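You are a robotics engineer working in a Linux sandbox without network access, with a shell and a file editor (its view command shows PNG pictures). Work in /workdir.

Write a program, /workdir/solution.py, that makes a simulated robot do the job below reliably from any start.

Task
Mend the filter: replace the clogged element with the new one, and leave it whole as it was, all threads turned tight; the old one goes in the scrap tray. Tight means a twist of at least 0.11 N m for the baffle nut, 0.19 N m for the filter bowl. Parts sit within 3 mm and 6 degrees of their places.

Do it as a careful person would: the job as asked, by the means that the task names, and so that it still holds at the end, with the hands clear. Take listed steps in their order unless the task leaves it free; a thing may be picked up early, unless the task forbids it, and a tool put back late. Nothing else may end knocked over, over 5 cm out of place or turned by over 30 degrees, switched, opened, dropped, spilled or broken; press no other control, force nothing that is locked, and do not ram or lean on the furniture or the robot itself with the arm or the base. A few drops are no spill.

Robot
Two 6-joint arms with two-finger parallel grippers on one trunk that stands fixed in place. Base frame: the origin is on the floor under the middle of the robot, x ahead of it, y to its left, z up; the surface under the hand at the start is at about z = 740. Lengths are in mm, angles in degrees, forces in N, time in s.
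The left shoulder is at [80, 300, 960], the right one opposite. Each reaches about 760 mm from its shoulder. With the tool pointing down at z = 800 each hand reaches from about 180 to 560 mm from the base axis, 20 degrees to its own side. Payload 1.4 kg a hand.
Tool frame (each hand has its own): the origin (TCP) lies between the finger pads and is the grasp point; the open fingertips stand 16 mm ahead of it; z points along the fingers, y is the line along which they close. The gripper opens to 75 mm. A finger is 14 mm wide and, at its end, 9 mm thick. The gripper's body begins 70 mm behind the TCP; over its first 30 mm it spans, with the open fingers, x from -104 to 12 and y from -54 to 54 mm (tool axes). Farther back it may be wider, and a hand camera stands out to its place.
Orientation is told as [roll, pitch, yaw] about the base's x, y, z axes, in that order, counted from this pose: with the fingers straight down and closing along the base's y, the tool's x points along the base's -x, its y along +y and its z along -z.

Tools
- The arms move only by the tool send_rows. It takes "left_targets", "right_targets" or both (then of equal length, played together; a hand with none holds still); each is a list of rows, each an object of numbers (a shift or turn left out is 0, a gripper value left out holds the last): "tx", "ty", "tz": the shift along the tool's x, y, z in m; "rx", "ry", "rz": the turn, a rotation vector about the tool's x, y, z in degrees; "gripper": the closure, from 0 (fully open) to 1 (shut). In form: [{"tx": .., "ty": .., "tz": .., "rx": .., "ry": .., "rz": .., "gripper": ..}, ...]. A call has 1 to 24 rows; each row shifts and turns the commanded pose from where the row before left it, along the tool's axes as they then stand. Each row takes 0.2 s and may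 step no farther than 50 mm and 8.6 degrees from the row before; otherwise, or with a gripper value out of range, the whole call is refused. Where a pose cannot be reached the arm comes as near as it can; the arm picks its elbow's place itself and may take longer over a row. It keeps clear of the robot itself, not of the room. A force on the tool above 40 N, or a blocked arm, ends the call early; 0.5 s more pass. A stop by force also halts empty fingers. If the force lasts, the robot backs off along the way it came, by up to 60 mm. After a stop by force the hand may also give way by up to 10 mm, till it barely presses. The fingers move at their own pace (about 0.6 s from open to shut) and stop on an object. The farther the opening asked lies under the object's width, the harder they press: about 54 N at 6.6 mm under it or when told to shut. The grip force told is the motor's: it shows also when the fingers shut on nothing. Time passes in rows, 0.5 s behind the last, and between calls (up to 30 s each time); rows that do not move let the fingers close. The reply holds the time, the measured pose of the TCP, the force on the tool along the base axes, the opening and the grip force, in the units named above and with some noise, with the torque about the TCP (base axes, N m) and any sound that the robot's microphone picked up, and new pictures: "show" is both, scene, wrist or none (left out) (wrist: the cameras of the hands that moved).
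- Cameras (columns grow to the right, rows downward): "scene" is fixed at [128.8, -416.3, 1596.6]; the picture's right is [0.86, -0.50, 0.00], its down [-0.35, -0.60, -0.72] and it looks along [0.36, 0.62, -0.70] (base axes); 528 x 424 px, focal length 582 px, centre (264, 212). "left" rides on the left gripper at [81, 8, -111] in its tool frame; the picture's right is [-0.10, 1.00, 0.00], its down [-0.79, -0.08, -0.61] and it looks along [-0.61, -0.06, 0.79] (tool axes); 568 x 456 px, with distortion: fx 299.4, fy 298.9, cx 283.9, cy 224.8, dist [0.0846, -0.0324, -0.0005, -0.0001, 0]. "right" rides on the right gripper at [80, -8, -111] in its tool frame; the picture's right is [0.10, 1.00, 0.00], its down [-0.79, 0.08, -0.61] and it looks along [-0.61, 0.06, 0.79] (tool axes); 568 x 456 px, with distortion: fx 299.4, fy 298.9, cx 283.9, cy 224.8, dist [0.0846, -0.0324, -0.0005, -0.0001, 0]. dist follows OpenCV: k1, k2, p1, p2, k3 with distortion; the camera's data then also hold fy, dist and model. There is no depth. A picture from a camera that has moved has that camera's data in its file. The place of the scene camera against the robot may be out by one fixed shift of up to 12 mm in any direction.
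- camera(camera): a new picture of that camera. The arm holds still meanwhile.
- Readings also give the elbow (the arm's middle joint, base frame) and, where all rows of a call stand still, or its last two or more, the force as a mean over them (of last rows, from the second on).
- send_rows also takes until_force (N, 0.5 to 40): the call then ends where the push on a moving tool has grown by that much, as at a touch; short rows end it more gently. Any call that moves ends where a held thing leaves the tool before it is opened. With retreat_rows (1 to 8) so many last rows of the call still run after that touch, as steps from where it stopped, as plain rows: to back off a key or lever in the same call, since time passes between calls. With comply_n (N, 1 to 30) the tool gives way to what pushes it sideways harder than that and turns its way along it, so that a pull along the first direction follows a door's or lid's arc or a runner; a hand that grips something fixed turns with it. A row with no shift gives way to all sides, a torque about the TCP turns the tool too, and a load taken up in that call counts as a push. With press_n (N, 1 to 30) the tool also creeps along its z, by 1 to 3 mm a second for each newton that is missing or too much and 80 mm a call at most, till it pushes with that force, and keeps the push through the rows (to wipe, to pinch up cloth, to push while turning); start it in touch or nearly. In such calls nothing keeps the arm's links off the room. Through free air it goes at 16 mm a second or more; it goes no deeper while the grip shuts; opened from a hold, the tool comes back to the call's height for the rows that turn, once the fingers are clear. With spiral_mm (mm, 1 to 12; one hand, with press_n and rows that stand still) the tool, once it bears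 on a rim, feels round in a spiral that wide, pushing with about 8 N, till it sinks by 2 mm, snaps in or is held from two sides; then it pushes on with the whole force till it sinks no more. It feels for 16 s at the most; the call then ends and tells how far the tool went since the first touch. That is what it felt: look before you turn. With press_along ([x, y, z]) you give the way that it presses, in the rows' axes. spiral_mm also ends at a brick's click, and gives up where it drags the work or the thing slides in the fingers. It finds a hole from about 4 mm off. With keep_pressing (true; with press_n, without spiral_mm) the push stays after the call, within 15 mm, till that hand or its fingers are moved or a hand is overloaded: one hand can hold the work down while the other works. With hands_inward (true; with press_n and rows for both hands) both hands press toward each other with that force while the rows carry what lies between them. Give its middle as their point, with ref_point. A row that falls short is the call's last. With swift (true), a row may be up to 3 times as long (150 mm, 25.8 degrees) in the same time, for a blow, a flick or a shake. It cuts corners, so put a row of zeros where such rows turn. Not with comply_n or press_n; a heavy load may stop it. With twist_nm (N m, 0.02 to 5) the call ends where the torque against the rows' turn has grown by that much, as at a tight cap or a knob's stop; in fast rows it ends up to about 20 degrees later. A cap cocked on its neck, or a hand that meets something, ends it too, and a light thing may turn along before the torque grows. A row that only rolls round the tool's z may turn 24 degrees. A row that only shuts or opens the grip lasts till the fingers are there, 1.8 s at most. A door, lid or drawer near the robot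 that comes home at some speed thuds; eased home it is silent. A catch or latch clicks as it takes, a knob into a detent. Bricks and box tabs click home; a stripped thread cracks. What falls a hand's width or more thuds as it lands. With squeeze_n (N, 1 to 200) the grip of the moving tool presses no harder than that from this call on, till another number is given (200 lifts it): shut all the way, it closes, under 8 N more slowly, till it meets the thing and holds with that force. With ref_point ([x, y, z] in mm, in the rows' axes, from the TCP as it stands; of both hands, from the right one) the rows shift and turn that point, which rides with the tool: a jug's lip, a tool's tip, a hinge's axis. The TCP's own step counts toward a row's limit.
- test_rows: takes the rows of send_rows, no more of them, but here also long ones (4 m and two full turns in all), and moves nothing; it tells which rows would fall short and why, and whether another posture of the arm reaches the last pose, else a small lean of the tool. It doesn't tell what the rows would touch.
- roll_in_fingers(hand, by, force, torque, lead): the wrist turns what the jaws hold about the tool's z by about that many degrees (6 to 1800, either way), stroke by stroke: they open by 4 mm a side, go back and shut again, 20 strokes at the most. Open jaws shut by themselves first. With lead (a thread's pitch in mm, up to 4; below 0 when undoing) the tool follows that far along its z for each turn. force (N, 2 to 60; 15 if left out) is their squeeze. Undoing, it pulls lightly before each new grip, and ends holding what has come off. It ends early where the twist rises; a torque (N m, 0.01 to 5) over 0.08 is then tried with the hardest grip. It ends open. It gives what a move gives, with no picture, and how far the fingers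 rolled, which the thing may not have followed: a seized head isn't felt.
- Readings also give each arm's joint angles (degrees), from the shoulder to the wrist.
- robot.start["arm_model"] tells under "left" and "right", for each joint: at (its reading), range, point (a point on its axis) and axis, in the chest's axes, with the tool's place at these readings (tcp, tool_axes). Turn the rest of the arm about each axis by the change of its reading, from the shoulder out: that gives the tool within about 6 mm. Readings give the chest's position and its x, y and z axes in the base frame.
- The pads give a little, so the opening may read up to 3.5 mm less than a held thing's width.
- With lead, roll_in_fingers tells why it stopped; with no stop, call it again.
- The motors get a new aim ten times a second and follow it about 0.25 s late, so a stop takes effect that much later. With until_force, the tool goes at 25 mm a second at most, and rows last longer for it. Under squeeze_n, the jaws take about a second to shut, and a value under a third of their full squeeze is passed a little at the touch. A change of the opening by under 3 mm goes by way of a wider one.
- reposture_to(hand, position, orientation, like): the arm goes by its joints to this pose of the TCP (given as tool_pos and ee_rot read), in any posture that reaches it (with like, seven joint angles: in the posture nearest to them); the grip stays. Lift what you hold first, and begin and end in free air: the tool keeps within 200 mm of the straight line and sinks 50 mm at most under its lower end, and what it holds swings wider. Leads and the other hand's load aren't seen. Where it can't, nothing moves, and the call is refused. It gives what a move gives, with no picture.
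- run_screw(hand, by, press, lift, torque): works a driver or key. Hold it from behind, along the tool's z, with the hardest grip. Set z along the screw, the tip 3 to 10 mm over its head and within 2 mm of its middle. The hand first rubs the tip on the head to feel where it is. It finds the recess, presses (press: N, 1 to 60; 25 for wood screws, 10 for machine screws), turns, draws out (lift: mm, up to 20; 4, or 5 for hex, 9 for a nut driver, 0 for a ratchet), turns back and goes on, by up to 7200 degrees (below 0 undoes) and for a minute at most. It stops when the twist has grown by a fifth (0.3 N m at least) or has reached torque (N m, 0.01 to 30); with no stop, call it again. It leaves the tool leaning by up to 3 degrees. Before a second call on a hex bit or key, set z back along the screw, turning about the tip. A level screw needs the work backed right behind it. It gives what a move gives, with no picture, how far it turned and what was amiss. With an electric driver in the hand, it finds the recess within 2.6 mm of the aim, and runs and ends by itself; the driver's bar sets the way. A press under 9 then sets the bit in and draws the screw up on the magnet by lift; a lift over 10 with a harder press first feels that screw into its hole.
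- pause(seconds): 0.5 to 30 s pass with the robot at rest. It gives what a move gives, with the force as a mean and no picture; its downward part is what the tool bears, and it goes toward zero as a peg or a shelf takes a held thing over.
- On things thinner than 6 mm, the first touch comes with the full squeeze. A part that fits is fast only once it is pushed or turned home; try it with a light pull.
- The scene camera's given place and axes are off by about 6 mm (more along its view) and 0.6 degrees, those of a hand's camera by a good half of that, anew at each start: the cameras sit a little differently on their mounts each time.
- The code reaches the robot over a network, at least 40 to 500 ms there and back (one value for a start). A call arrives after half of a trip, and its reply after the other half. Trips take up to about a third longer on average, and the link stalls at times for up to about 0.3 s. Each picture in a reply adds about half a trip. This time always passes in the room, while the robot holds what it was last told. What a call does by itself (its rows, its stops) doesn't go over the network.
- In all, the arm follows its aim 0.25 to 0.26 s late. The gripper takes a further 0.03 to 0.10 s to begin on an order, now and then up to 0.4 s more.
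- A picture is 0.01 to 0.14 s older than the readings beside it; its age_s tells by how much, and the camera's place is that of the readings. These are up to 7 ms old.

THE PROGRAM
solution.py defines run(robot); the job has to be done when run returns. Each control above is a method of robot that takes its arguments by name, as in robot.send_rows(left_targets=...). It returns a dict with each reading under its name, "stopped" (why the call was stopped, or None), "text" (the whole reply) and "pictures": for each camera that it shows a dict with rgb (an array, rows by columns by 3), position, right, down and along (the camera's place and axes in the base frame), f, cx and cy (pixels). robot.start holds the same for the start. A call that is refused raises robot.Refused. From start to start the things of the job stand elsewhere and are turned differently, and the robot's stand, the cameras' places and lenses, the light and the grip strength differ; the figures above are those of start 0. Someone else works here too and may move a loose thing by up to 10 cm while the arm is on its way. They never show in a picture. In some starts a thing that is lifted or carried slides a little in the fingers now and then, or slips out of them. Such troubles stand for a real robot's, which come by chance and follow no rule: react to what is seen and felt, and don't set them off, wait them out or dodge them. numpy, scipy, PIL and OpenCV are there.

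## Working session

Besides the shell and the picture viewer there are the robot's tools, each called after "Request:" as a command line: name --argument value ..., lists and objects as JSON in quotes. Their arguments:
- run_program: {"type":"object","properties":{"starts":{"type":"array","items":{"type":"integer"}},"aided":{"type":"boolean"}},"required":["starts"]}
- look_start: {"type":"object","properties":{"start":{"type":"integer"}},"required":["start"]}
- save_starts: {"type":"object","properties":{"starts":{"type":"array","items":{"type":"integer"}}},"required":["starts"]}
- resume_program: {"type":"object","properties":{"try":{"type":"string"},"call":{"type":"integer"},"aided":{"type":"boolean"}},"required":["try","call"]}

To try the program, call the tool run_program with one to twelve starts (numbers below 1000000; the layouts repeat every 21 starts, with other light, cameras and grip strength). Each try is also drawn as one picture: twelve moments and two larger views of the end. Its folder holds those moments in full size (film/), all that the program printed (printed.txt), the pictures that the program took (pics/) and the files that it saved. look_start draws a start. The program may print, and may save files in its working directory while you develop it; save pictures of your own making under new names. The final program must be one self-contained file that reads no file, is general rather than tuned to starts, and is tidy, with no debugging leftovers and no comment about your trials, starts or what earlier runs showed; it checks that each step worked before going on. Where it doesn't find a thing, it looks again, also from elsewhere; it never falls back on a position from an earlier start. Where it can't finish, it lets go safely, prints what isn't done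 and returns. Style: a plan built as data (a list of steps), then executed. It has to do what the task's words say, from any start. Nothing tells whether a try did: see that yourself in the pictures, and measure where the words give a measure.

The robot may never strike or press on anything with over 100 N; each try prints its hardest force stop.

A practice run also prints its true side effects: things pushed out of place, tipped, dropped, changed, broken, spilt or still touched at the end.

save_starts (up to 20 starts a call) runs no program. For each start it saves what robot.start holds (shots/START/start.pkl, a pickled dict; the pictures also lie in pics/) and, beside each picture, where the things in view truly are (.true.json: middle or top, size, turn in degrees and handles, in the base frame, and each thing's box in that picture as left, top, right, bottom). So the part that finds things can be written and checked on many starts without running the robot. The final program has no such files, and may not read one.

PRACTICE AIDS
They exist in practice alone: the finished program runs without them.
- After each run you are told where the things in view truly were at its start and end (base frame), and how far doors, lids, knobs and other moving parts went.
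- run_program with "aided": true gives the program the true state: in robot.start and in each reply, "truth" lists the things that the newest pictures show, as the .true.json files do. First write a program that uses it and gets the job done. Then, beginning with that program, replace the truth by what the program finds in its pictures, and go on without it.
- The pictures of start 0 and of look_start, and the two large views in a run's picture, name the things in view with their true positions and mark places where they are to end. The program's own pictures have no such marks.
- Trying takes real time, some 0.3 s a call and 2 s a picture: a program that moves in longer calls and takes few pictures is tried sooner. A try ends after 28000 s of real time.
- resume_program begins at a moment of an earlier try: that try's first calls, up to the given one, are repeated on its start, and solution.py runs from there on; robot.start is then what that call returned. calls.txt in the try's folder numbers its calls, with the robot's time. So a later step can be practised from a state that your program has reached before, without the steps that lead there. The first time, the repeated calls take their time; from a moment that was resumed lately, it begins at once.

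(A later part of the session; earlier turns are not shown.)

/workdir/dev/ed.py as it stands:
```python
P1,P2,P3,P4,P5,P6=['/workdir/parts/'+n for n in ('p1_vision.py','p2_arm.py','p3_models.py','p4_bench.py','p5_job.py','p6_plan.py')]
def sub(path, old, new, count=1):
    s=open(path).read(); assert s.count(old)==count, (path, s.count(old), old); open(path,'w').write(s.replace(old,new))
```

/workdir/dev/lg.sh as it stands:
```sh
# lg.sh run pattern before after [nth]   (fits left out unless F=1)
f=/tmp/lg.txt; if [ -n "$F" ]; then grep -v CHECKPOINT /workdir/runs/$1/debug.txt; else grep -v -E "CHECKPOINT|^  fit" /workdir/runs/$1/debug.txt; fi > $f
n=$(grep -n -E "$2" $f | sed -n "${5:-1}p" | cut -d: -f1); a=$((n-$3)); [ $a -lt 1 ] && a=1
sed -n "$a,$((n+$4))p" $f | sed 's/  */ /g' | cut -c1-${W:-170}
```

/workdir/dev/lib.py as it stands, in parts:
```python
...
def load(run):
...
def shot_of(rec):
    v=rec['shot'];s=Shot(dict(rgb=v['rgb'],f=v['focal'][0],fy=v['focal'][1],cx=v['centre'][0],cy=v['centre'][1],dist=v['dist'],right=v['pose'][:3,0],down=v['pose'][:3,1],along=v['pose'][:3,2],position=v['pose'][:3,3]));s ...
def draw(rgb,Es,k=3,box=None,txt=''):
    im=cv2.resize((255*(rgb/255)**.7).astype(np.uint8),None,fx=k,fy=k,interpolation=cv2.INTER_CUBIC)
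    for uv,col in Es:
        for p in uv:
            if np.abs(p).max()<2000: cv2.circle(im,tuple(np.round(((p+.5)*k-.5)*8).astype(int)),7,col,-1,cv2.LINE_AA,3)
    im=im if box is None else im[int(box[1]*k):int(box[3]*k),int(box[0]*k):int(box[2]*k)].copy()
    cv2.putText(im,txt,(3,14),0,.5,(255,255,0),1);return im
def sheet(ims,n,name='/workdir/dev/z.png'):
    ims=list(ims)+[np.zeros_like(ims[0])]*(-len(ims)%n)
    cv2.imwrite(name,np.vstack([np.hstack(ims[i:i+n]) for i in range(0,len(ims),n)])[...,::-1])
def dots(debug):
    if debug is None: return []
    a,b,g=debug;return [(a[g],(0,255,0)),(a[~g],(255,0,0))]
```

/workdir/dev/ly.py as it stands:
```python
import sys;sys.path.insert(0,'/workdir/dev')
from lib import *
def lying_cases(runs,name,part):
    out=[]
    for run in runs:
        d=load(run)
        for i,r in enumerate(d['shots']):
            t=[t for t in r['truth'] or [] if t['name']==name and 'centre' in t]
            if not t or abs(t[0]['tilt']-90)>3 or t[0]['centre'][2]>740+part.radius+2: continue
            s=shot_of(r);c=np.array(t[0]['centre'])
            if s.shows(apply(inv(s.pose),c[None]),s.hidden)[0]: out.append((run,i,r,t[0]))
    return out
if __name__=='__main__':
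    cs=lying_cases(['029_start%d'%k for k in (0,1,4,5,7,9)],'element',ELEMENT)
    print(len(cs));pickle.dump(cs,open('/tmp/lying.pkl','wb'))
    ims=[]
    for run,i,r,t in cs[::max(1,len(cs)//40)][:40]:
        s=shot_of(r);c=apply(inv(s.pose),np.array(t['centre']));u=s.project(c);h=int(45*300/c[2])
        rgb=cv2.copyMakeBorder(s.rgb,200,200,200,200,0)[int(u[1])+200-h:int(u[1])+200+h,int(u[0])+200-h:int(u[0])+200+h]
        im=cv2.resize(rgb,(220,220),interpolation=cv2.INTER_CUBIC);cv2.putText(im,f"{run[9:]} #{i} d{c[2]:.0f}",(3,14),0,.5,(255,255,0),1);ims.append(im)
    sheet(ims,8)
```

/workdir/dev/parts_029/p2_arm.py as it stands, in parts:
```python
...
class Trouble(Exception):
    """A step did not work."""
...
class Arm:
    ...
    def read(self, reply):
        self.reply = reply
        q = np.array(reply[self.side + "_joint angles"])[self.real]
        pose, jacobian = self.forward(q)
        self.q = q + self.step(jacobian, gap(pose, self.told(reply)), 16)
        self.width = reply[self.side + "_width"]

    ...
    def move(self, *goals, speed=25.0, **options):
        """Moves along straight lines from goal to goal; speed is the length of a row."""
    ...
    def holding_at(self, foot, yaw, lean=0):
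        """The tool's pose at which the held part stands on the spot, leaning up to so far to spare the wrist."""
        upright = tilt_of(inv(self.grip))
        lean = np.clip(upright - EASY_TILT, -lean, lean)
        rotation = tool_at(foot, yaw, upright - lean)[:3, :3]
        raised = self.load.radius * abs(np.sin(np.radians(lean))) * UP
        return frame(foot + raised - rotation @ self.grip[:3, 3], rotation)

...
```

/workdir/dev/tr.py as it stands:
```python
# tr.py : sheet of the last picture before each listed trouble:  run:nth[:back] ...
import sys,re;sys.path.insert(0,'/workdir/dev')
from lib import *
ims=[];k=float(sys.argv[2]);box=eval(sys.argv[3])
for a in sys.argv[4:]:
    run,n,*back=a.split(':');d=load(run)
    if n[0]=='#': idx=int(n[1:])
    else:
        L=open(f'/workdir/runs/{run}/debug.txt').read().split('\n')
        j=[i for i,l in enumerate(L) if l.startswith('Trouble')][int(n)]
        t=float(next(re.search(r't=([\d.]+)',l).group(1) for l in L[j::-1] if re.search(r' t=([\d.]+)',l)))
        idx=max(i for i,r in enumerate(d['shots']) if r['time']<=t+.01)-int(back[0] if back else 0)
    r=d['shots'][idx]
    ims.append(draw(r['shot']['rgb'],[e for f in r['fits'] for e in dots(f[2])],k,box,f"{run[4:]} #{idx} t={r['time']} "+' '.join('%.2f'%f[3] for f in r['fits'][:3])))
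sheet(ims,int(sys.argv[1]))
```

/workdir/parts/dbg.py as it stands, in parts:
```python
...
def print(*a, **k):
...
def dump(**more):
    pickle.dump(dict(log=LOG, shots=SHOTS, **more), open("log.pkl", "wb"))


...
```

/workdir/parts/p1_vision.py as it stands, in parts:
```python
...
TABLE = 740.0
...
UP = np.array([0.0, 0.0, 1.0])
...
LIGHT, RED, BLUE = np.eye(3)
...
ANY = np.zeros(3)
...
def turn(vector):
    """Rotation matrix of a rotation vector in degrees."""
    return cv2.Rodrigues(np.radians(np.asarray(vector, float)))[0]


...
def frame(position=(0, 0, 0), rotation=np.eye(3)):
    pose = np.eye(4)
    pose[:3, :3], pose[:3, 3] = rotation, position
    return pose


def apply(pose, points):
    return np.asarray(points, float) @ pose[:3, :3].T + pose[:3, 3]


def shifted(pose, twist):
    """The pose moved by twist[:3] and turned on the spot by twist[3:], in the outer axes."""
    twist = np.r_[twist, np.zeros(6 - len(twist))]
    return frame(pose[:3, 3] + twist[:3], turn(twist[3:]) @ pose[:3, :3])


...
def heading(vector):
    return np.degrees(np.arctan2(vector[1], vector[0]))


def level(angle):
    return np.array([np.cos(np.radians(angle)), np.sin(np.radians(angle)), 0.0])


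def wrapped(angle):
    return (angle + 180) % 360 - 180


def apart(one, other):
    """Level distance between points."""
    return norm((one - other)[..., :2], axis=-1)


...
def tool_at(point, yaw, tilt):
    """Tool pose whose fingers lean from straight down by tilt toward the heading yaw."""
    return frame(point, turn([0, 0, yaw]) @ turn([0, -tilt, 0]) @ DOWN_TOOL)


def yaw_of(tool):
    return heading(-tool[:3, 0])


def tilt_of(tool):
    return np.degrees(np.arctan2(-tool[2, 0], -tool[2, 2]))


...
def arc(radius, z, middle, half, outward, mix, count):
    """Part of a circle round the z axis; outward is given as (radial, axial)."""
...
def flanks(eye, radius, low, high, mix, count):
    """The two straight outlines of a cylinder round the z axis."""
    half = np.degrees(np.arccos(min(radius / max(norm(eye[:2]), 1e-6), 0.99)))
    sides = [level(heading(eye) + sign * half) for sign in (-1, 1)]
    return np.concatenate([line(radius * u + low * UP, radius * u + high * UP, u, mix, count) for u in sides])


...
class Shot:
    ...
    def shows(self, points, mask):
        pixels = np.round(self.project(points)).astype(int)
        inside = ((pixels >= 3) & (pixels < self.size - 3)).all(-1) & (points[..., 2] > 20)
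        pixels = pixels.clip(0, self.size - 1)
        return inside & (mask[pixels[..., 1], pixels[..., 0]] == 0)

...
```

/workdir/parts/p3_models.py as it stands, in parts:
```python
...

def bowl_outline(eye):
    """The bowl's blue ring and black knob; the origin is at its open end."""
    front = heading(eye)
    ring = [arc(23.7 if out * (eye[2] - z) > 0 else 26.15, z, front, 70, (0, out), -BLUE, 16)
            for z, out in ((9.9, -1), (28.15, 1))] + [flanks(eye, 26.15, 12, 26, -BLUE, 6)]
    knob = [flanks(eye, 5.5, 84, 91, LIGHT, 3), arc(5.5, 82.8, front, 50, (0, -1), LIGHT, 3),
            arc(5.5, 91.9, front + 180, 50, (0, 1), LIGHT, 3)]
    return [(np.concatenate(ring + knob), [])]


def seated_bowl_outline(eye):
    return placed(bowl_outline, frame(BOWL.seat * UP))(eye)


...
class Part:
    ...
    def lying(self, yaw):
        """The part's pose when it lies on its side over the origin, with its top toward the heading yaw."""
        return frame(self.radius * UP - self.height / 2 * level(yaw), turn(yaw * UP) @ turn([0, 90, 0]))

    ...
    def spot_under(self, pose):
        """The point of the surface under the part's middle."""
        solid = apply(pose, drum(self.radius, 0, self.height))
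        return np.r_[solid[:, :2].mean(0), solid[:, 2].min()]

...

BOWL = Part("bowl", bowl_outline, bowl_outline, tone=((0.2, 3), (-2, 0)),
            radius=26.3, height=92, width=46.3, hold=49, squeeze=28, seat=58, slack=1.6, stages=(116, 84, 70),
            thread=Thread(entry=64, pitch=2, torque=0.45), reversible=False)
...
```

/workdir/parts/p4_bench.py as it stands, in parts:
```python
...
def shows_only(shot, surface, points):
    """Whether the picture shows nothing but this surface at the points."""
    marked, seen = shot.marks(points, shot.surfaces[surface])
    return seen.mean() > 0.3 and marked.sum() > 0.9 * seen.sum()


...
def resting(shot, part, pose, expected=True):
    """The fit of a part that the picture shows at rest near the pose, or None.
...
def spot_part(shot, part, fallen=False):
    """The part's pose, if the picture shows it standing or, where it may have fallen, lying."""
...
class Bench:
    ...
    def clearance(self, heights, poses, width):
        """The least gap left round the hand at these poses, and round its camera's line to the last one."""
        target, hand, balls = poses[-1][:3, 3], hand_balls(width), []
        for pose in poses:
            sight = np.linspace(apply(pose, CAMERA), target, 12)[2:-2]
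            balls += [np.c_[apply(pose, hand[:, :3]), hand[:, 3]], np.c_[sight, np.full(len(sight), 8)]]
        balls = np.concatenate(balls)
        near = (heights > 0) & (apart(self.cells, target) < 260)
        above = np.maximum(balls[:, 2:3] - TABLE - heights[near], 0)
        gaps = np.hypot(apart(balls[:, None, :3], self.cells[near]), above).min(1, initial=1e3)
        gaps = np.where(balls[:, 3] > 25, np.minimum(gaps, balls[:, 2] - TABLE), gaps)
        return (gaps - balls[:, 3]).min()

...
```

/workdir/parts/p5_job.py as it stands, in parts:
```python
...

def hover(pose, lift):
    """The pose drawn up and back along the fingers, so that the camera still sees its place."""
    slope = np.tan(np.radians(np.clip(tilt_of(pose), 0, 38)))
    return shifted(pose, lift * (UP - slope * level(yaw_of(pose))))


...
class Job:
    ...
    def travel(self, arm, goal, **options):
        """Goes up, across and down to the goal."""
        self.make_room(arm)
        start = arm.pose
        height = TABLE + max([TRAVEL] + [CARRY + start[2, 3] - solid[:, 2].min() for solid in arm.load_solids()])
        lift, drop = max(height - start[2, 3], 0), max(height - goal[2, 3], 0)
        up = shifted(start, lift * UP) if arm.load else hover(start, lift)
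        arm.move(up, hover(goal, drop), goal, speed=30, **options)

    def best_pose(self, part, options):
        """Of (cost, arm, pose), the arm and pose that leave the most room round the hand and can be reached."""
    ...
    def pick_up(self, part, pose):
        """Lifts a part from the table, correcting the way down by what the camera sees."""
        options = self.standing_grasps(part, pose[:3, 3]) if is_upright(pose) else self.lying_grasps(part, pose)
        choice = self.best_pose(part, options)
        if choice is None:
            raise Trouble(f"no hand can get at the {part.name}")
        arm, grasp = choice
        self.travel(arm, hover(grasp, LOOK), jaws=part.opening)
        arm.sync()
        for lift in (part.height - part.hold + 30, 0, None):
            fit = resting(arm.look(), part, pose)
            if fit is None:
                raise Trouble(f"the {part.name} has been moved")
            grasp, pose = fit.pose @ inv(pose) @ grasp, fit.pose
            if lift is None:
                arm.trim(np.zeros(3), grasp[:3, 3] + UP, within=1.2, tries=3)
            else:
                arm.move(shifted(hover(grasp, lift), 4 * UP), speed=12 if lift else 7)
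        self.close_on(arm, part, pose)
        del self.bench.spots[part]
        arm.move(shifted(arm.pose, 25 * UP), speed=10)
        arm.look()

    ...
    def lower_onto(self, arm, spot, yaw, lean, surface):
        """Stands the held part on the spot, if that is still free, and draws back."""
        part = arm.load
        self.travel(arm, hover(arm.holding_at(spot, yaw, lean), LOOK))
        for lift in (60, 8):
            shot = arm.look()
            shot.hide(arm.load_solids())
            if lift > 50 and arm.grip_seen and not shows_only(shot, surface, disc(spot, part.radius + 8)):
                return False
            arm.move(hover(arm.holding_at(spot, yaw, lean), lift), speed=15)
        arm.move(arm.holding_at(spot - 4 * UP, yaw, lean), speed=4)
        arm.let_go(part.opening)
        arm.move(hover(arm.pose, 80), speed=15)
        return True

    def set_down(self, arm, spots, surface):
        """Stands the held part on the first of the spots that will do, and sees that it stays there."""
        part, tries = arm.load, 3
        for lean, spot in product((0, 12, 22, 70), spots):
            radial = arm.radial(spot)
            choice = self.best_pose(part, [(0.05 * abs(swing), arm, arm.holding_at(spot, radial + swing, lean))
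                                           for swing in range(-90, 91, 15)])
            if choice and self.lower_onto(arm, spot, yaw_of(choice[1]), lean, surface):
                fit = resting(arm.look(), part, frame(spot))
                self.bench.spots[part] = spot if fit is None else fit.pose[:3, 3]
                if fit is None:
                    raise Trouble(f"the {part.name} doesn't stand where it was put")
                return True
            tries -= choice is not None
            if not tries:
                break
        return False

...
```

```bash
cd /workdir; python3 dev/tr.py 4 0.75 0,0,568,456 030_start0:2 030_start7:5 030_start9:4 030_start10:1 030_start17:3 030_start18:1 030_start4:1 030_start4:2 030_start5:1 030_start5:2 030_start4:3:1 030_start4:3; W=150 sh dev/lg.sh 030_start0 "no room" 22 0 1;  F=1 W=150 sh dev/lg.sh 030_start5 "has been moved" 12 0 1; F=1 W=150 sh dev/lg.sh 030_start4 "has been moved" 12 0 1
```

```text
 found new element at [394.64 187.11 736.73] axis [0.86 0.51 0. ]
 98 t=197.7 l p=[290.16 319.82 981.17] lead=[-0.31 -0.52 0.6 -0.44 -0.66 -0.8 ] F=[0.6, -0.1, 1.7] T=[0.0, 0.02, 0.03] w=74.5 g=0.1 
 every row is in reach
 best_pose right merit 168.1 at [390.38 184.58 754.18] yaw 31 tilt 45
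 100 t=203.5 r p=[308.27 134. 865.39] lead=[-0.3 0.51 -1.44 -0.28 -0.84 -0.66] F=[-0.4, -0.9, -0.5] T=[0.01, -0.02, -0.01] w=53.9 g=0.0 
 101 t=204.4 r p=[308.1 134.81 865.76] lead=[-0.02 0.04 -0.05 0.23 0.13 0.06] F=[-0.2, 0.6, -0.7] T=[0.01, -0.02, 0.04] w=53.9 g=0.1 
 103 t=208.1 r p=[355.65 155.75 776.63] lead=[-0.57 1.16 -1.33 -0.89 -0.85 -1.06] F=[-0.9, -1.6, 0.9] T=[0.01, 0.0, -0.04] w=53.9 g=0.0 
 105 t=211.2 r p=[386.04 176.94 747.22] lead=[-0.56 1.15 -1. 0.7 -0.86 -0.72] F=[-1.4, -1.7, 1.2] T=[0.03, 0.0, -0.03] w=53.9 g=0.2 
 107 t=212.9 r p=[389.02 175.32 747.78] lead=[-0.1 1.15 -0.07 -1.03 0.95 -0.06] F=[-0.4, -1.5, 1.5] T=[-0.02, 0.06, 0.02] w=53.9 g=0.0 
 108 t=214.1 r p=[392.33 175.56 749.76] lead=[ 0.02 1.19 -0.02 -1.01 0.9 0. ] F=[-0.1, -0.8, 0.7] T=[-0.02, 0.04, 0.02] w=53.9 g=0.1 
 109 t=217.4 r p=[392.86 175.55 750.27] lead=[ 0.07 0.05 0.01 0. 0.1 -0. ] F=[0.0, 0.6, 1.2] T=[-0.01, -0.01, 0.0] w=23.7 g=13.1 
 110 t=219.2 r p=[392.37 175.64 771.98] lead=[-0.05 -1.64 -0.95 1.11 -0.01 -0.02] F=[0.7, -0.8, -0.4] T=[0.03, 0.02, 0.0] w=23.7 g=12.8 
 every row is in reach
 best_pose right merit -2.1 at [378.26 -56.26 761.77] yaw -52 tilt -38
 113 t=226.4 r p=[375.37 -58.66 877.94] lead=[-0.08 1.23 0.18 -0.54 -0.89 0.52] F=[0.1, 0.7, 0.3] T=[-0.09, -0.05, 0.04] w=23.7 g=13.2 
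 114 t=227.4 r p=[375.79 -58.26 877.73] lead=[-0.1 1.22 0.17 -0.35 -0.85 0.5 ] F=[0.4, 1.0, 0.0] T=[-0.03, 0.01, 0.02] w=23.7 g=12.7 
 every row is in reach
 best_pose right merit -1.4 at [378.48 -26.08 761.4 ] yaw -48 tilt -39
 117 t=230.9 r p=[378.6 -26.56 880.79] lead=[ 0.13 1.03 1.31 -1.06 -0.63 0.25] F=[0.0, 0.2, 0.4] T=[-0.03, -0.02, 0.02] w=23.7 g=12.5 
 every row is in reach
 best_pose right merit -1.9 at [397.82 -81.43 761.47] yaw -56 tilt -38
 120 t=235.3 r p=[395.31 -83.38 875.64] lead=[ 0.08 1.09 -0.31 0.19 -0.2 -0.42] F=[0.3, 0.8, 1.3] T=[-0.01, 0.01, -0.01] w=23.7 g=12.8 
Trouble at 'drop new element 1': there is no room for the new element.
 fit#15 near x=[-5.39 0.71 -2.57 5.65 -0.52 13. ] share=0.82 n=46 merit=0.69
 fit#15 near x=[ 7.47 0.01 0.08 6.03 1.69 -15.41] share=0.75 n=42 merit=0.60
 found bowl at [358.06 66.76 737.43] axis [ 0.03 -1. 0. ]
 78 t=203.3 l p=[285.84 321.49 977. ] lead=[ 0.31 0.66 -1.07 -0.62 -0.35 0.19] F=[0.5, -0.2, -0.2] T=[0.02, 0.03, 0.04] w=74.6 g=0.1 
 every row is in reach
 best_pose right merit 155.3 at [358.22 61.81 768.68] yaw 92 tilt 45
 80 t=208.4 r p=[359.89 -30.93 884.03] lead=[-0.13 0.5 0.91 -0.54 0.31 0.33] F=[1.0, 0.2, 1.3] T=[-0.02, 0.03, 0.03] w=75.1 g=0.1 
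 81 t=209.3 r p=[360.62 -31.09 884.29] lead=[ 0.07 -0.02 0.08 -0.01 -0.01 0.01] F=[-0.5, 0.3, -0.2] T=[-0.02, -0.02, -0.01] w=75.1 g=0.1 
 fit#16 near x=[ 4.78 4.51 11.38 3.06 0.08 -0.54] share=0.88 n=49 merit=0.81
 83 t=211.8 r p=[362.84 7.37 853.12] lead=[ 0.28 0.72 -0.68 -1.29 0.5 0.77] F=[-1.8, -2.3, -0.3] T=[-0.02, 0.0, -0.01] w=75.1 g=0.2 
 fit#17 near x=[ 0.2 1.93 -1.52 0.55 0.01 0.34] share=0.88 n=49 merit=0.86
 85 t=216.1 r p=[361.88 65.64 779.38] lead=[ 0.44 0.89 -0.71 -1.4 0.99 0.87] F=[-1.6, -1.3, 0.4] T=[0.0, 0.03, 0.02] w=75.1 g=0.0 
Trouble at 'drop bowl 0': the bowl has been moved.
 fit#15 near x=[-3.11 -0.83 -4.8 2.46 -0.12 30.3 ] share=0.55 n=31 merit=0.49
 fit#15 near x=[ 5.51 -0.58 -4.82 0.85 0.24 0.8 ] share=0.88 n=49 merit=0.76
 found bowl at [427.84 225.55 735.18] axis [ 0.28 -0.96 0. ]
 every row is in reach
 best_pose left merit 252.5 at [427.67 226.14 768.45] yaw -74 tilt 5
 81 t=207.9 l p=[421.87 237.06 884.67] lead=[ 0.22 0.86 0.47 -0.62 -0.17 -0.32] F=[0.1, -0.4, 1.1] T=[0.01, 0.01, 0.02] w=74.4 g=0.0 
 82 t=208.8 l p=[421.92 237.52 884.87] lead=[ 0.08 0.03 0.01 -0.02 0.01 -0.01] F=[-1.0, -0.6, 0.6] T=[-0.01, -0.04, -0.03] w=74.4 g=0.0 
 fit#16 near x=[-2.55 1.21 5.6 0.9 0.27 2.13] share=0.64 n=36 merit=0.63
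 84 t=210.8 l p=[423.22 234.82 848.36] lead=[ 0.3 1.02 0.52 -0.48 0.05 0.57] F=[0.5, 0.0, 0.0] T=[0.02, 0.04, 0.03] w=74.4 g=0.0 
 fit#17 near x=[-0.62 -1.13 0.29 0.4 0.13 0.05] share=0.64 n=36 merit=0.61
 86 t=214.7 l p=[424.21 227.61 776.32] lead=[ 0.31 1.07 0.58 -0.53 0.08 0.28] F=[0.2, 0.4, 1.0] T=[-0.03, 0.02, 0.01] w=74.4 g=0.1 
 fit#18 near x=[ 0.29 -3.13 -1.48 -2.1 -0.7 0.33] share=0.55 n=31 merit=0.47
Trouble at 'drop bowl 0': the bowl has been moved.
```

View /workdir/dev/z.png

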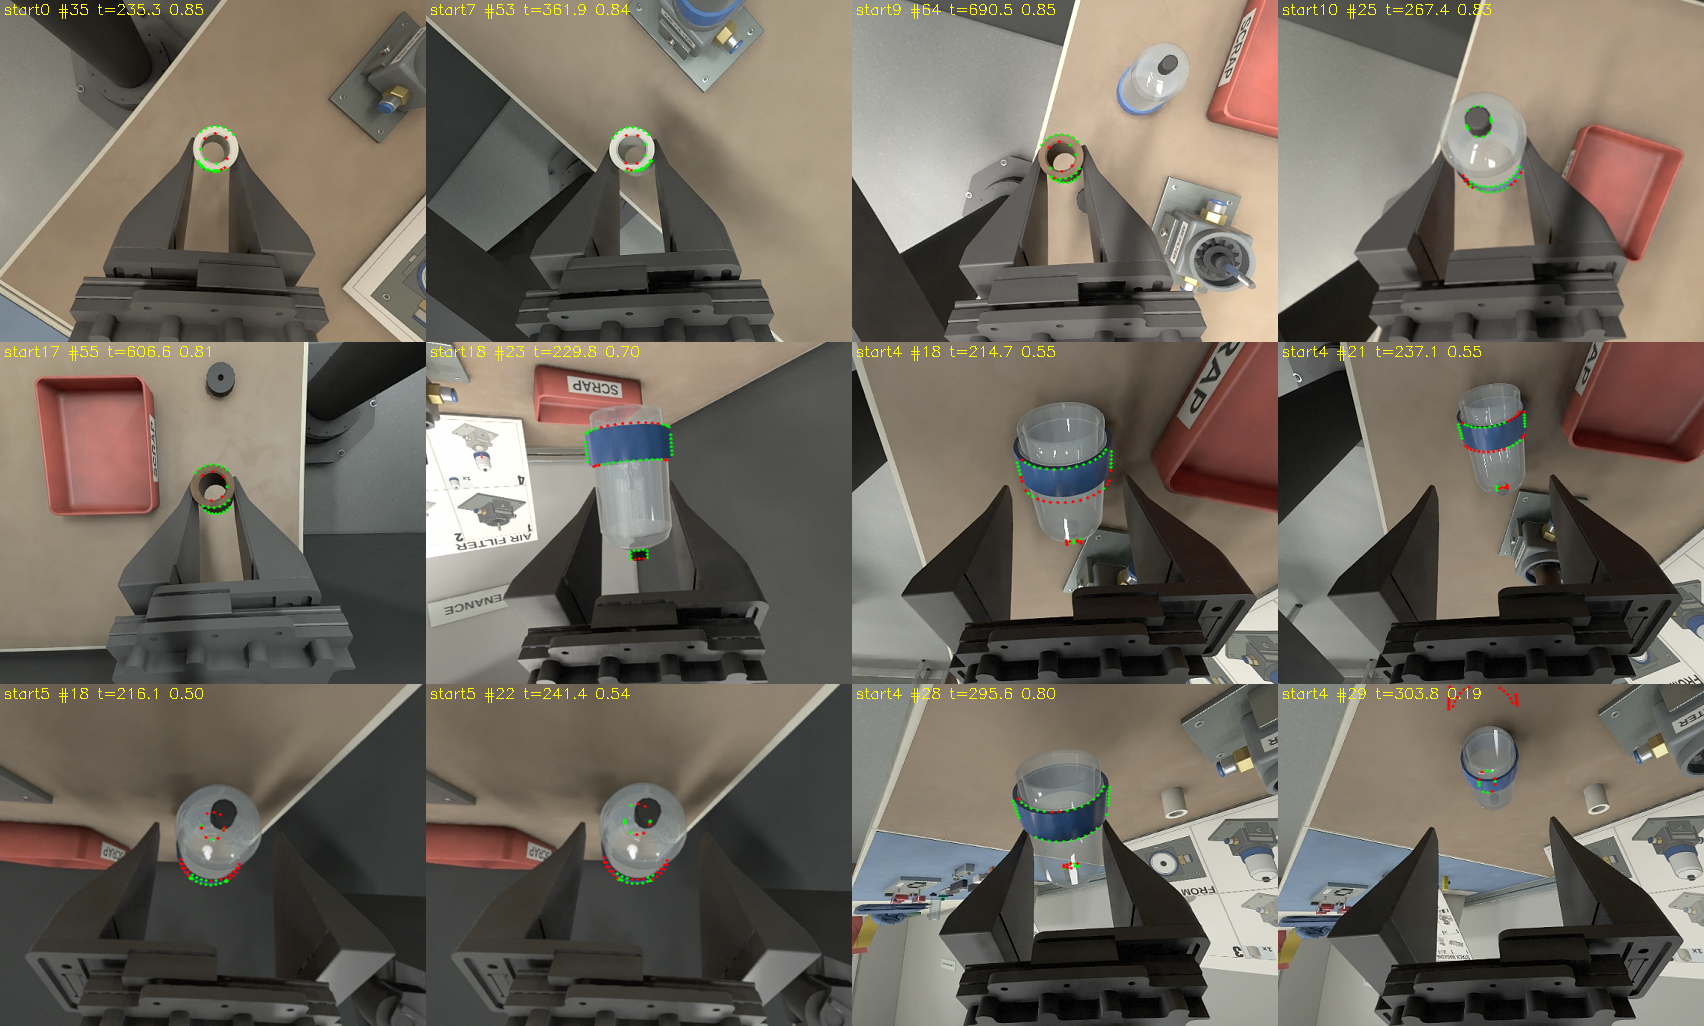

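```bash
cd /workdir; W=150 sh dev/lg.sh 030_start18 "out of the left" 8 3 1; W=150 sh dev/lg.sh 030_start9 "doesn't stand" 12 3 1; W=150 sh dev/lg.sh 030_start7 "has been moved" 8 3 1
cat > dev/t.py <<'E'
import sys;sys.path.insert(0,'/workdir/dev')
from lib import *
from ly import lying_cases
import lib
lib.note_fit=lambda *a:None
cs=[]
for run in ['030_start%d'%k for k in (4,5,10,18)]+['028_start15']:
    d=load(run)
    for i,r in enumerate(d['shots']):
        t=[t for t in r['truth'] or [] if t['name']=='filter bowl' and 'centre' in t and abs(t['tilt']-90)<8 and t['centre'][2]<770]
        if t and r['width']>60:
            s=shot_of(r)
            if s.shows(apply(inv(s.pose),np.array(t[0]['centre'])[None]),s.hidden)[0]: cs.append((run,i,r,t[0]))
pickle.dump(cs,open('/tmp/lb.pkl','wb'));print(len(cs),cs[0][3])
E
python3 dev/t.py
```

```text
 best_pose left merit -20.5 at [419.82 108.58 794.82] yaw 62 tilt -35
 191 t=407.2 l p=[419.44 112.29 909.88] lead=[ 0.15 0.95 0.53 -0.48 -1.48 0.71] F=[-0.4, 1.3, -1.1] T=[0.05, 0.02, -0.01] w=45.5 g=25.4 
 192 t=408.0 l p=[419.85 112.06 909.19] lead=[ 0.15 0.94 0.41 -0.19 -1.45 0.58] F=[0.3, 0.8, 0.5] T=[0.03, -0.02, -0.07] w=45.5 g=24.5 
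 every row is in reach
 best_pose left merit -20.5 at [444.99 138.8 793.76] yaw 67 tilt -35
 195 t=411.7 l p=[444.34 138.81 909.14] lead=[-0.2 0.82 0.59 -0.34 -0.92 0.28] F=[0.0, 0.4, -0.4] T=[0.03, 0.04, 0.0] w=45.5 g=24.8 
 left hand would fall short: row 1, 2, 3, 4, 5, 6, 7, 8, 9, 10 (row 1: joint 4 at its end (1 is at the shoulder); short by 40.0 mm and 165.0 degrees; 
 best_pose left merit -20.5 at [464.85 166.23 793.77] yaw -108 tilt -35
Trouble at 'drop bowl 3': a pose is out of the left arm's reach.
 199 t=417.2 l p=[444.2 138.43 908.84] lead=[-0.06 0.02 0.01 0.01 -0.05 0.01] F=[-0.2, -0.5, 0.1] T=[0.01, -0.01, -0.05] w=45.5 g=24.7 
===== drop bowl 3 5_fetch t = 417.2 wall 14:07:22 cpu 97 MB 147
 every row is in reach
 239 t=589.2 l p=[386.33 77.81 798.76] lead=[-0.33 0.95 1.15 -0.9 0.46 -0.11] F=[-0.5, 0.2, 1.0] T=[0.0, 0.01, -0.01] w=53.8 g=0.2 
 241 t=591.9 l p=[385.43 77.35 761.84] lead=[-0.23 1.08 0.79 -0.37 -0.34 0.08] F=[-0.1, 0.2, -0.2] T=[-0.01, 0.0, -0.03] w=53.8 g=0.1 
 243 t=595.6 l p=[385.24 76.8 762.36] lead=[-0.12 0.04 0.05 -0.09 -0.09 -0.01] F=[0.3, 0.3, 0.2] T=[-0.03, 0.02, 0.0] w=24.2 g=14.4 
 244 t=597.7 l p=[384.5 78.26 786.34] lead=[ 0.11 -1.35 -0.97 0.55 0.03 0.09] F=[0.5, 0.1, -2.0] T=[-0.01, 0.02, 0.0] w=24.3 g=10.8 
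 every row is in reach
 best_pose left merit -25.0 at [537.72 228.13 765.83] yaw -9 tilt 15
 247 t=624.0 l p=[504.15 230.36 880.44] lead=[-0.08 1.08 -0.06 -0.04 0.06 0.38] F=[0.7, -0.6, 1.0] T=[0.0, 0.02, -0.01] w=24.3 g=11.1 
 249 t=626.3 l p=[522.44 230.73 824.39] lead=[-0.19 0.68 1.52 -0.94 0.53 -0.03] F=[0.9, -0.4, 1.1] T=[0.0, 0.01, -0.01] w=24.3 g=10.2 
 251 t=628.5 l p=[533.02 226.86 772.8 ] lead=[-0. 1.13 -0.87 -1.05 0.05 0. ] F=[-3.2, 0.3, -0.2] T=[-0.02, 0.03, -0.03] w=24.3 g=10.5 
 252 t=630.2 l p=[535.94 227.99 764. ] lead=[-0.22 1.7 -1.23 -0.86 0.06 0.04] F=[-4.2, 0.9, 1.9] T=[0.04, 0.05, 0.05] w=24.3 g=10.6 
 253 t=631.7 l p=[535.93 227.92 764.6 ] lead=[-0.01 0.07 0.01 -0.07 0. -0. ] F=[1.2, -1.0, 0.7] T=[0.01, 0.05, 0.01] w=53.5 g=0.1 
 254 t=634.0 l p=[513.33 231.63 843.53] lead=[-0.17 -1.37 -0.86 0.37 -0.03 -0.03] F=[0.8, 0.4, -0.7] T=[0.01, -0.04, 0.02] w=53.5 g=0.1 
Trouble at 'drop clogged element 0': the clogged element doesn't stand where it was put.
 257 t=636.9 l p=[513.43 231.17 843.21] lead=[-0.05 -0.1 0.01 0.01 0.01 0.02] F=[0.0, -0.1, -0.9] T=[0.0, 0.0, 0.0] w=53.5 g=0.1 
 258 t=638.3 l p=[513.32 230.87 843.35] lead=[-0.04 0.02 -0.01 -0.02 -0.01 -0.01] F=[-1.0, -0.5, 0.2] T=[0.01, -0.01, 0.0] w=74.7 g=0.1 
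===== drop clogged element 0 8_fetch t = 638.3 wall 14:09:47 cpu 74 MB 142
===== drop new element 0 1_fetch t = 188.7 wall 14:00:19 cpu 32 MB 140
 98 t=191.7 l p=[304.41 21.14 989.3 ] lead=[ 0.23 0.84 -0.86 0.4 0.25 0.46] F=[-1.0, 1.3, -2.1] T=[0.0, -0.01, -0.02] w=74.9 g=0.0 
 found new element at [370.58 -57.03 738.51] axis [0. 0. 1.]
 every row is in reach
 best_pose left merit -25.0 at [368.61 -54.76 764.51] yaw -49 tilt 30
 101 t=200.2 l p=[322.41 -2.38 880.92] lead=[ 0.17 0.5 -0.5 -1.04 0.07 0.47] F=[-1.2, 2.6, -0.8] T=[0.03, 0.01, -0.02] w=54.0 g=0.1 
 102 t=201.2 l p=[322.73 -2.08 881.2 ] lead=[ 0.07 0.05 -0.01 -0. 0.01 0.02] F=[0.4, 0.7, 0.3] T=[0.01, -0.01, -0.01] w=54.0 g=0.0 
 104 t=204.6 l p=[352.09 -37.27 803.49] lead=[ 0.32 1.31 -1.23 -1.05 0.61 0.63] F=[-0.9, 1.0, 0.1] T=[-0.01, 0.03, -0.04] w=54.0 g=0.0 
Trouble at 'drop new element 0': the new element has been moved.
 107 t=207.9 l p=[352.86 -37.57 803.92] lead=[ 0.08 0.06 -0.02 -0.01 0.07 0.03] F=[-0.1, 0.3, 0.4] T=[0.03, 0.04, 0.01] w=54.0 g=0.0 
 108 t=209.5 l p=[352.9 -37.49 803.97] lead=[ 0.02 0.01 -0.01 -0.01 0.04 0.01] F=[0.1, -0.8, -0.6] T=[-0.01, 0.0, 0.02] w=75.2 g=0.1 
===== drop new element 0 1_fetch t = 209.5 wall 14:00:52 cpu 38 MB 140
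97 {'name': 'filter bowl', 'centre': [422.0, 232.0, 765.0], 'size': [53.0, 53.0, 92.0], 'yaw': -165.0, 'tilt': 94, 'foot_top_z': [725.0, 806.0]}
```

```bash
cd /workdir; cat > /tmp/e.py <<'E'
exec(open('dev/ed.py').read())
sub(P5,'''def hover(pose, lift):
    """The pose drawn up and back along the fingers, so that the camera still sees its place."""
    slope = np.tan(np.radians(np.clip(tilt_of(pose), 0, 38)))
    return shifted(pose, lift * (UP - slope * level(yaw_of(pose))))
''','''def raised(pose, lift):
    """The pose drawn straight up; a backward lean, which strains the wrist, eases on the way."""
    return shifted(pose, lift * UP) @ frame(rotation=turn([0, np.clip(tilt_of(pose), -0.2 * lift, 0), 0]))


def hover(pose, lift):
    """The pose drawn up and back along the fingers, so that the camera still sees its place."""
    slope = np.tan(np.radians(np.clip(tilt_of(pose), 0, 38)))
    return shifted(raised(pose, lift), -lift * slope * level(yaw_of(pose)))
''')
sub(P5,'''        """Goes up, across and down to the goal."""''','''        """Goes up, across and down to the goal, turning the hand the way that the wrist can."""''')
sub(P5,'''        up = shifted(start, lift * UP) if arm.load else hover(start, lift)
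        arm.move(up, hover(goal, drop), goal, speed=30, **options)
''','''        ends = raised(start, lift) if arm.load else hover(start, lift), hover(goal, drop)
        point = np.mean([end[:3, 3] for end in ends], 0)
        swing = np.mean([wrapped(yaw_of(end) - arm.radial(end[:3, 3])) for end in ends])
        middle = tool_at(point, arm.radial(point) + swing, np.mean([tilt_of(end) for end in ends]))
        arm.move(ends[0], middle, ends[1], goal, speed=30, **options)
''')
sub(P2,'''        raised = self.load.radius * abs(np.sin(np.radians(lean))) * UP
        return frame(foot + raised - rotation''','''        on_edge = self.load.radius * abs(np.sin(np.radians(lean))) * UP
        return frame(foot + on_edge - rotation''')
sub(P4,'''    return seen.mean() > 0.3 and marked.sum() > 0.9 * seen.sum()''','''    return marked.sum() >= 0.9 * seen.sum()''')
sub(P4,'''np.minimum(gaps, balls[:, 2] - TABLE), gaps)''','''np.minimum(gaps, balls[:, 2] - TABLE - 5), gaps)''')
sub(P5,'''            if lift > 50 and arm.grip_seen and not shows_only''','''            if lift > 50 and arm.grip_seen and not shows_only''')
sub(P5,'''        """Stands the held part on the first of the spots that will do, and sees that it stays there."""
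        part, tries = arm.load, 3
        for lean, spot in product((0, 12, 22, 70), spots):
            radial = arm.radial(spot)
            choice = self.best_pose(part, [(0.05 * abs(swing), arm, arm.holding_at(spot, radial + swing, lean))
''','''        """Stands the held part on the first of the spots that will do, and sees that it stays there.

        Where the wrist can't raise it far enough, it is laid down crosswise, for a better grasp.
        """
        part, tries = arm.load, 3
        for (lean, cost), spot in product(((0, 0.05), (12, 0.05), (22, 0.05), (90, -0.5)), spots):
            radial = arm.radial(spot)
            choice = self.best_pose(part, [(cost * abs(swing), arm, arm.holding_at(spot, radial + swing, lean))
''')
sub(P5,'''            if fit is None:
                raise Trouble(f"the {part.name} has been moved")
            grasp, pose = fit.pose @ inv(pose) @ grasp, fit.pose
''','''            if fit is not None:
                grasp, pose = fit.pose @ inv(pose) @ grasp, fit.pose
            elif lift is not None:
                raise Trouble(f"the {part.name} has been moved")
''')
sub(P3,'''def seated_bowl_outline(eye):''','''def fallen_bowl_outline(eye):
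    """The ring and the glass of a bowl that lies, and its knob if that shows."""
    front = heading(eye)
    edges = [arc(23.7 if out * (eye[2] - z) > 0 else 26.15, z, front, 60, (0, out), 0.5 * LIGHT - BLUE, 14)
             for z, out in ((9.9, -1), (28.15, 1))]
    edges += [flanks(eye, 26.15, 12, 26, ANY, 5), flanks(eye, 23.15, 36, 68, ANY, 6)]
    return [(np.concatenate(edges + [knob_edges(eye)] * int(eye[2] > 40)), [])]


def seated_bowl_outline(eye):''')
s=open(P3).read();i=s.index('def bowl_outline');j=s.index('def fallen_bowl_outline')
s=s[:i]+'''def knob_edges(eye):
    front = heading(eye)
    return np.concatenate([flanks(eye, 5.5, 84, 91, LIGHT, 3), arc(5.5, 82.8, front, 50, (0, -1), LIGHT, 3),
                           arc(5.5, 91.9, front + 180, 50, (0, 1), LIGHT, 3)])


def bowl_outline(eye):
    """The bowl's blue ring and black knob; the origin is at its open end."""
    front = heading(eye)
    ring = [arc(26.15, 9.9, front, 70, (0, -1), -BLUE, 16), arc(23.7, 28.15, front, 70, (0, 1), -BLUE, 16),
            flanks(eye, 26.15, 12, 26, -BLUE, 6)]
    return [(np.concatenate(ring + [knob_edges(eye)]), [])]


'''+s[j:]
open(P3,'w').write(s.replace('"bowl", bowl_outline, bowl_outline','"bowl", bowl_outline, fallen_bowl_outline'))
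E
python3 /tmp/e.py
cat > dev/t.py <<'E'
import sys;sys.path.insert(0,'/workdir/dev')
from lib import *
import lib
cs=pickle.load(open('/tmp/lb.pkl','rb'));ims=[];sh=[]
for run,i,r,t in cs:
    s=shot_of(r);c=np.array(t['centre']);F=[];lib.note_fit=lambda n,f:F.append(f)
    pose=frame(np.r_[c[:2],740])@BOWL.lying(t['yaw']-90)
    if s.shows(apply(inv(s.pose)@pose,BOWL.solid),s.hidden).mean()<.8: continue
    resting(s,BOWL,pose);f=F[0];sh.append(f.share)
    u=np.clip(f.debug[0].mean(0),90,s.size-90).round()
    ims.append((f.share,draw(s.rgb,dots(f.debug),1.5,(u[0]-90,u[1]-90,u[0]+90,u[1]+90),f"{run[9:]} {i} {f.share:.2f} {f.count}")[:268,:268]))
print(len(sh),np.percentile(sh,[0,10,25,50,75]))
ims.sort(key=lambda a:a[0]);sheet([a[1] for a in ims[:12]+ims[12::6]][:24],6)
E
python3 dev/t.py
```

```text
69 [0.21 0.34 0.4  0.5  0.78]
```

View /workdir/dev/z.png

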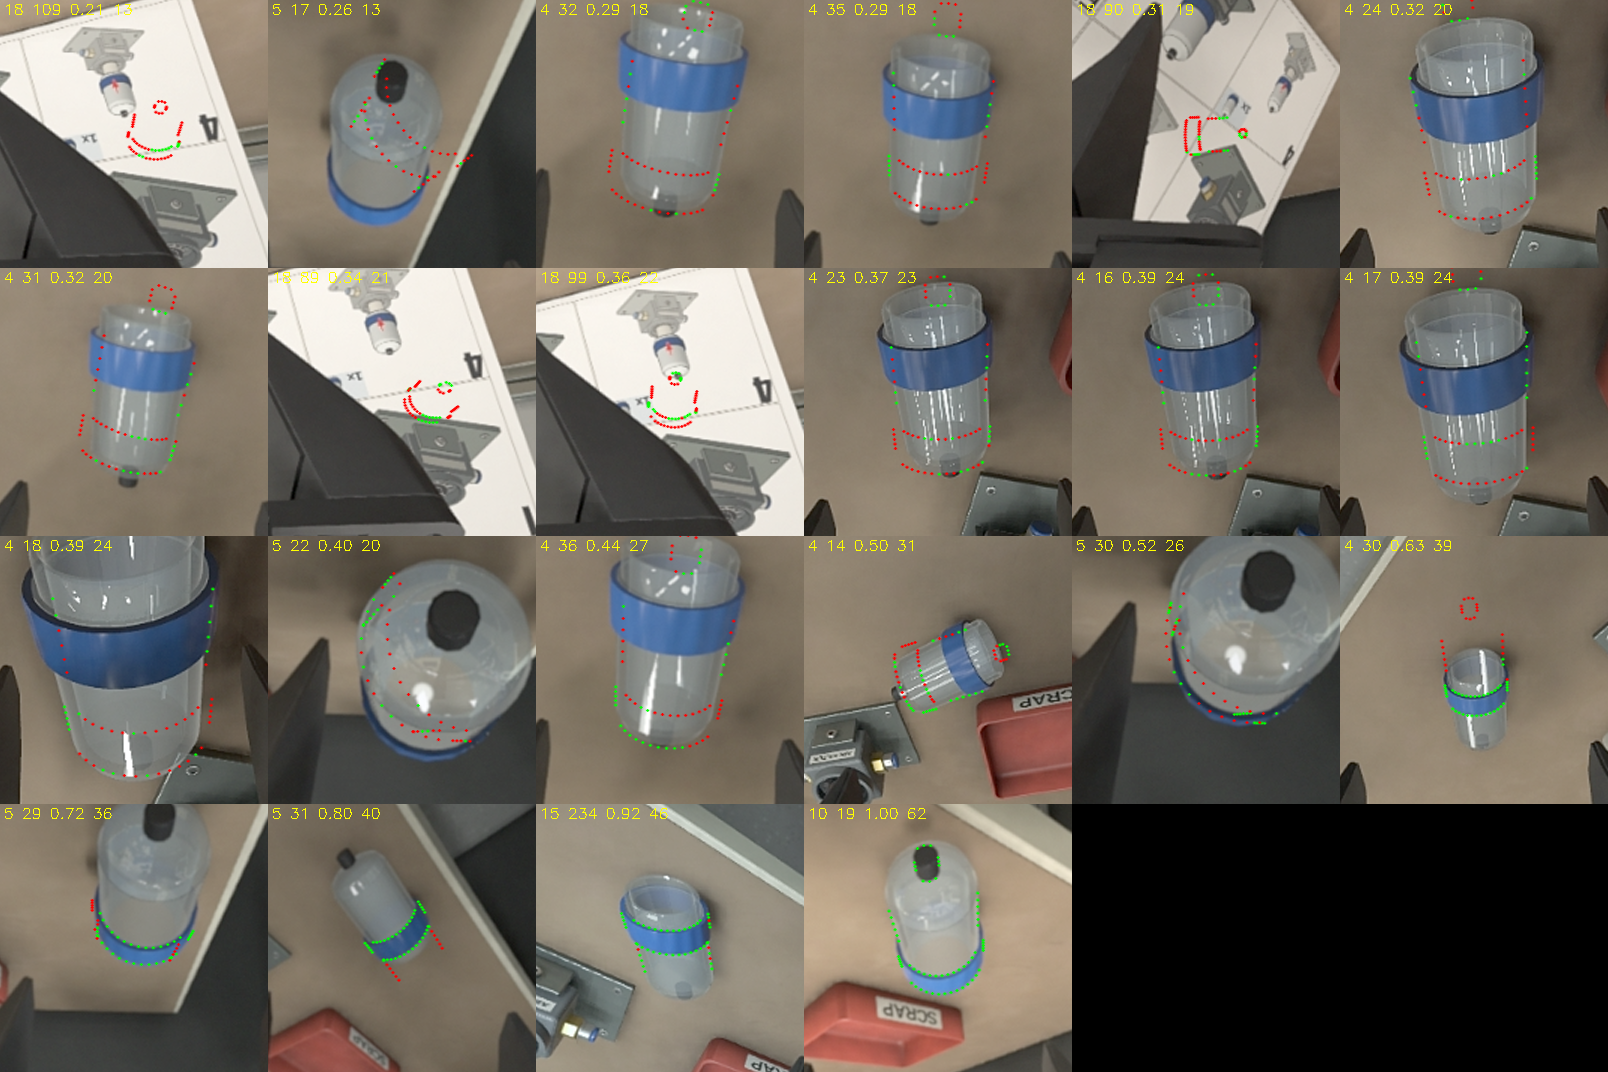

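```bash
cd /workdir; cat > dev/t.py <<'E'
import sys;sys.path.insert(0,'/workdir/dev')
from lib import *
import lib
cs=pickle.load(open('/tmp/lb.pkl','rb'));ims=[];sh=[];bad=[]
for run,i,r,t in cs:
    if run[9:]=='18' and i>80: continue
    s=shot_of(r);c=np.array(t['centre']);F=[];lib.note_fit=lambda n,f:F.append(f)
    poses=[frame(np.r_[c[:2],740])@BOWL.lying(t['yaw']+k) for k in (90,-90)]
    if s.shows(apply(inv(s.pose)@poses[0],BOWL.solid),s.hidden).mean()<.8: continue
    for pose in poses: resting(s,BOWL,pose)
    f=max(F,key=lambda f:f.merit);sh.append(f.share)
    u=np.clip(f.debug[0].mean(0),90,s.size-90).round()
    ims.append((f.share,draw(s.rgb,dots(f.debug),1.5,(u[0]-90,u[1]-90,u[0]+90,u[1]+90),f"{run[9:]} {i} {f.share:.2f} {f.count}")[:268,:268]))
    if r['pose'][2,3]>950:
        p=spot_part(s,BOWL,True)
        bad.append((run[9:],i,None if p is None else (int(apart(BOWL.spot_under(p),c)),round(p[:3,2]@f.pose[:3,2],2))))
print(len(sh),np.percentile(sh,[0,10,25,50,75]));print(bad)
ims.sort(key=lambda a:a[0]);sheet([a[1] for a in ims[:12]+ims[12::8]][:18],6)
E
python3 dev/t.py
```

```text
63 [0.4  0.63 0.84 0.95 1.  ]
[('4', 14, (3, np.float64(1.0))), ('4', 15, (7, np.float64(1.0))), ('4', 19, (4, np.float64(1.0))), ('4', 22, (5, np.float64(1.0))), ('4', 30, (7, np.float64(1.0))), ('4', 34, (21, np.float64(1.0))), ('5', 14, (8, np.float64(1.0))), ('5', 15, (6, np.float64(1.0))), ('5', 19, (8, np.float64(1.0))), ('5', 23, (7, np.float64(1.0))), ('5', 27, (5, np.float64(1.0))), ('5', 31, (6, np.float64(1.0))), ('10', 15, None), ('10', 16, (15, np.float64(1.0))), ('10', 17, None), ('10', 18, (16, np.float64(1.0))), ('18', 15, (2, np.float64(1.0))), ('18', 16, (5, np.float64(1.0))), ('18', 41, None), ('18', 43, None), ('18', 44, None), ('15', 227, (6, np.float64(1.0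))), ('15', 230, (6, np.float64(1.0))), ('15', 233, (4, np.float64(1.0))), ('15', 234, (4, np.float64(1.0)))]
```

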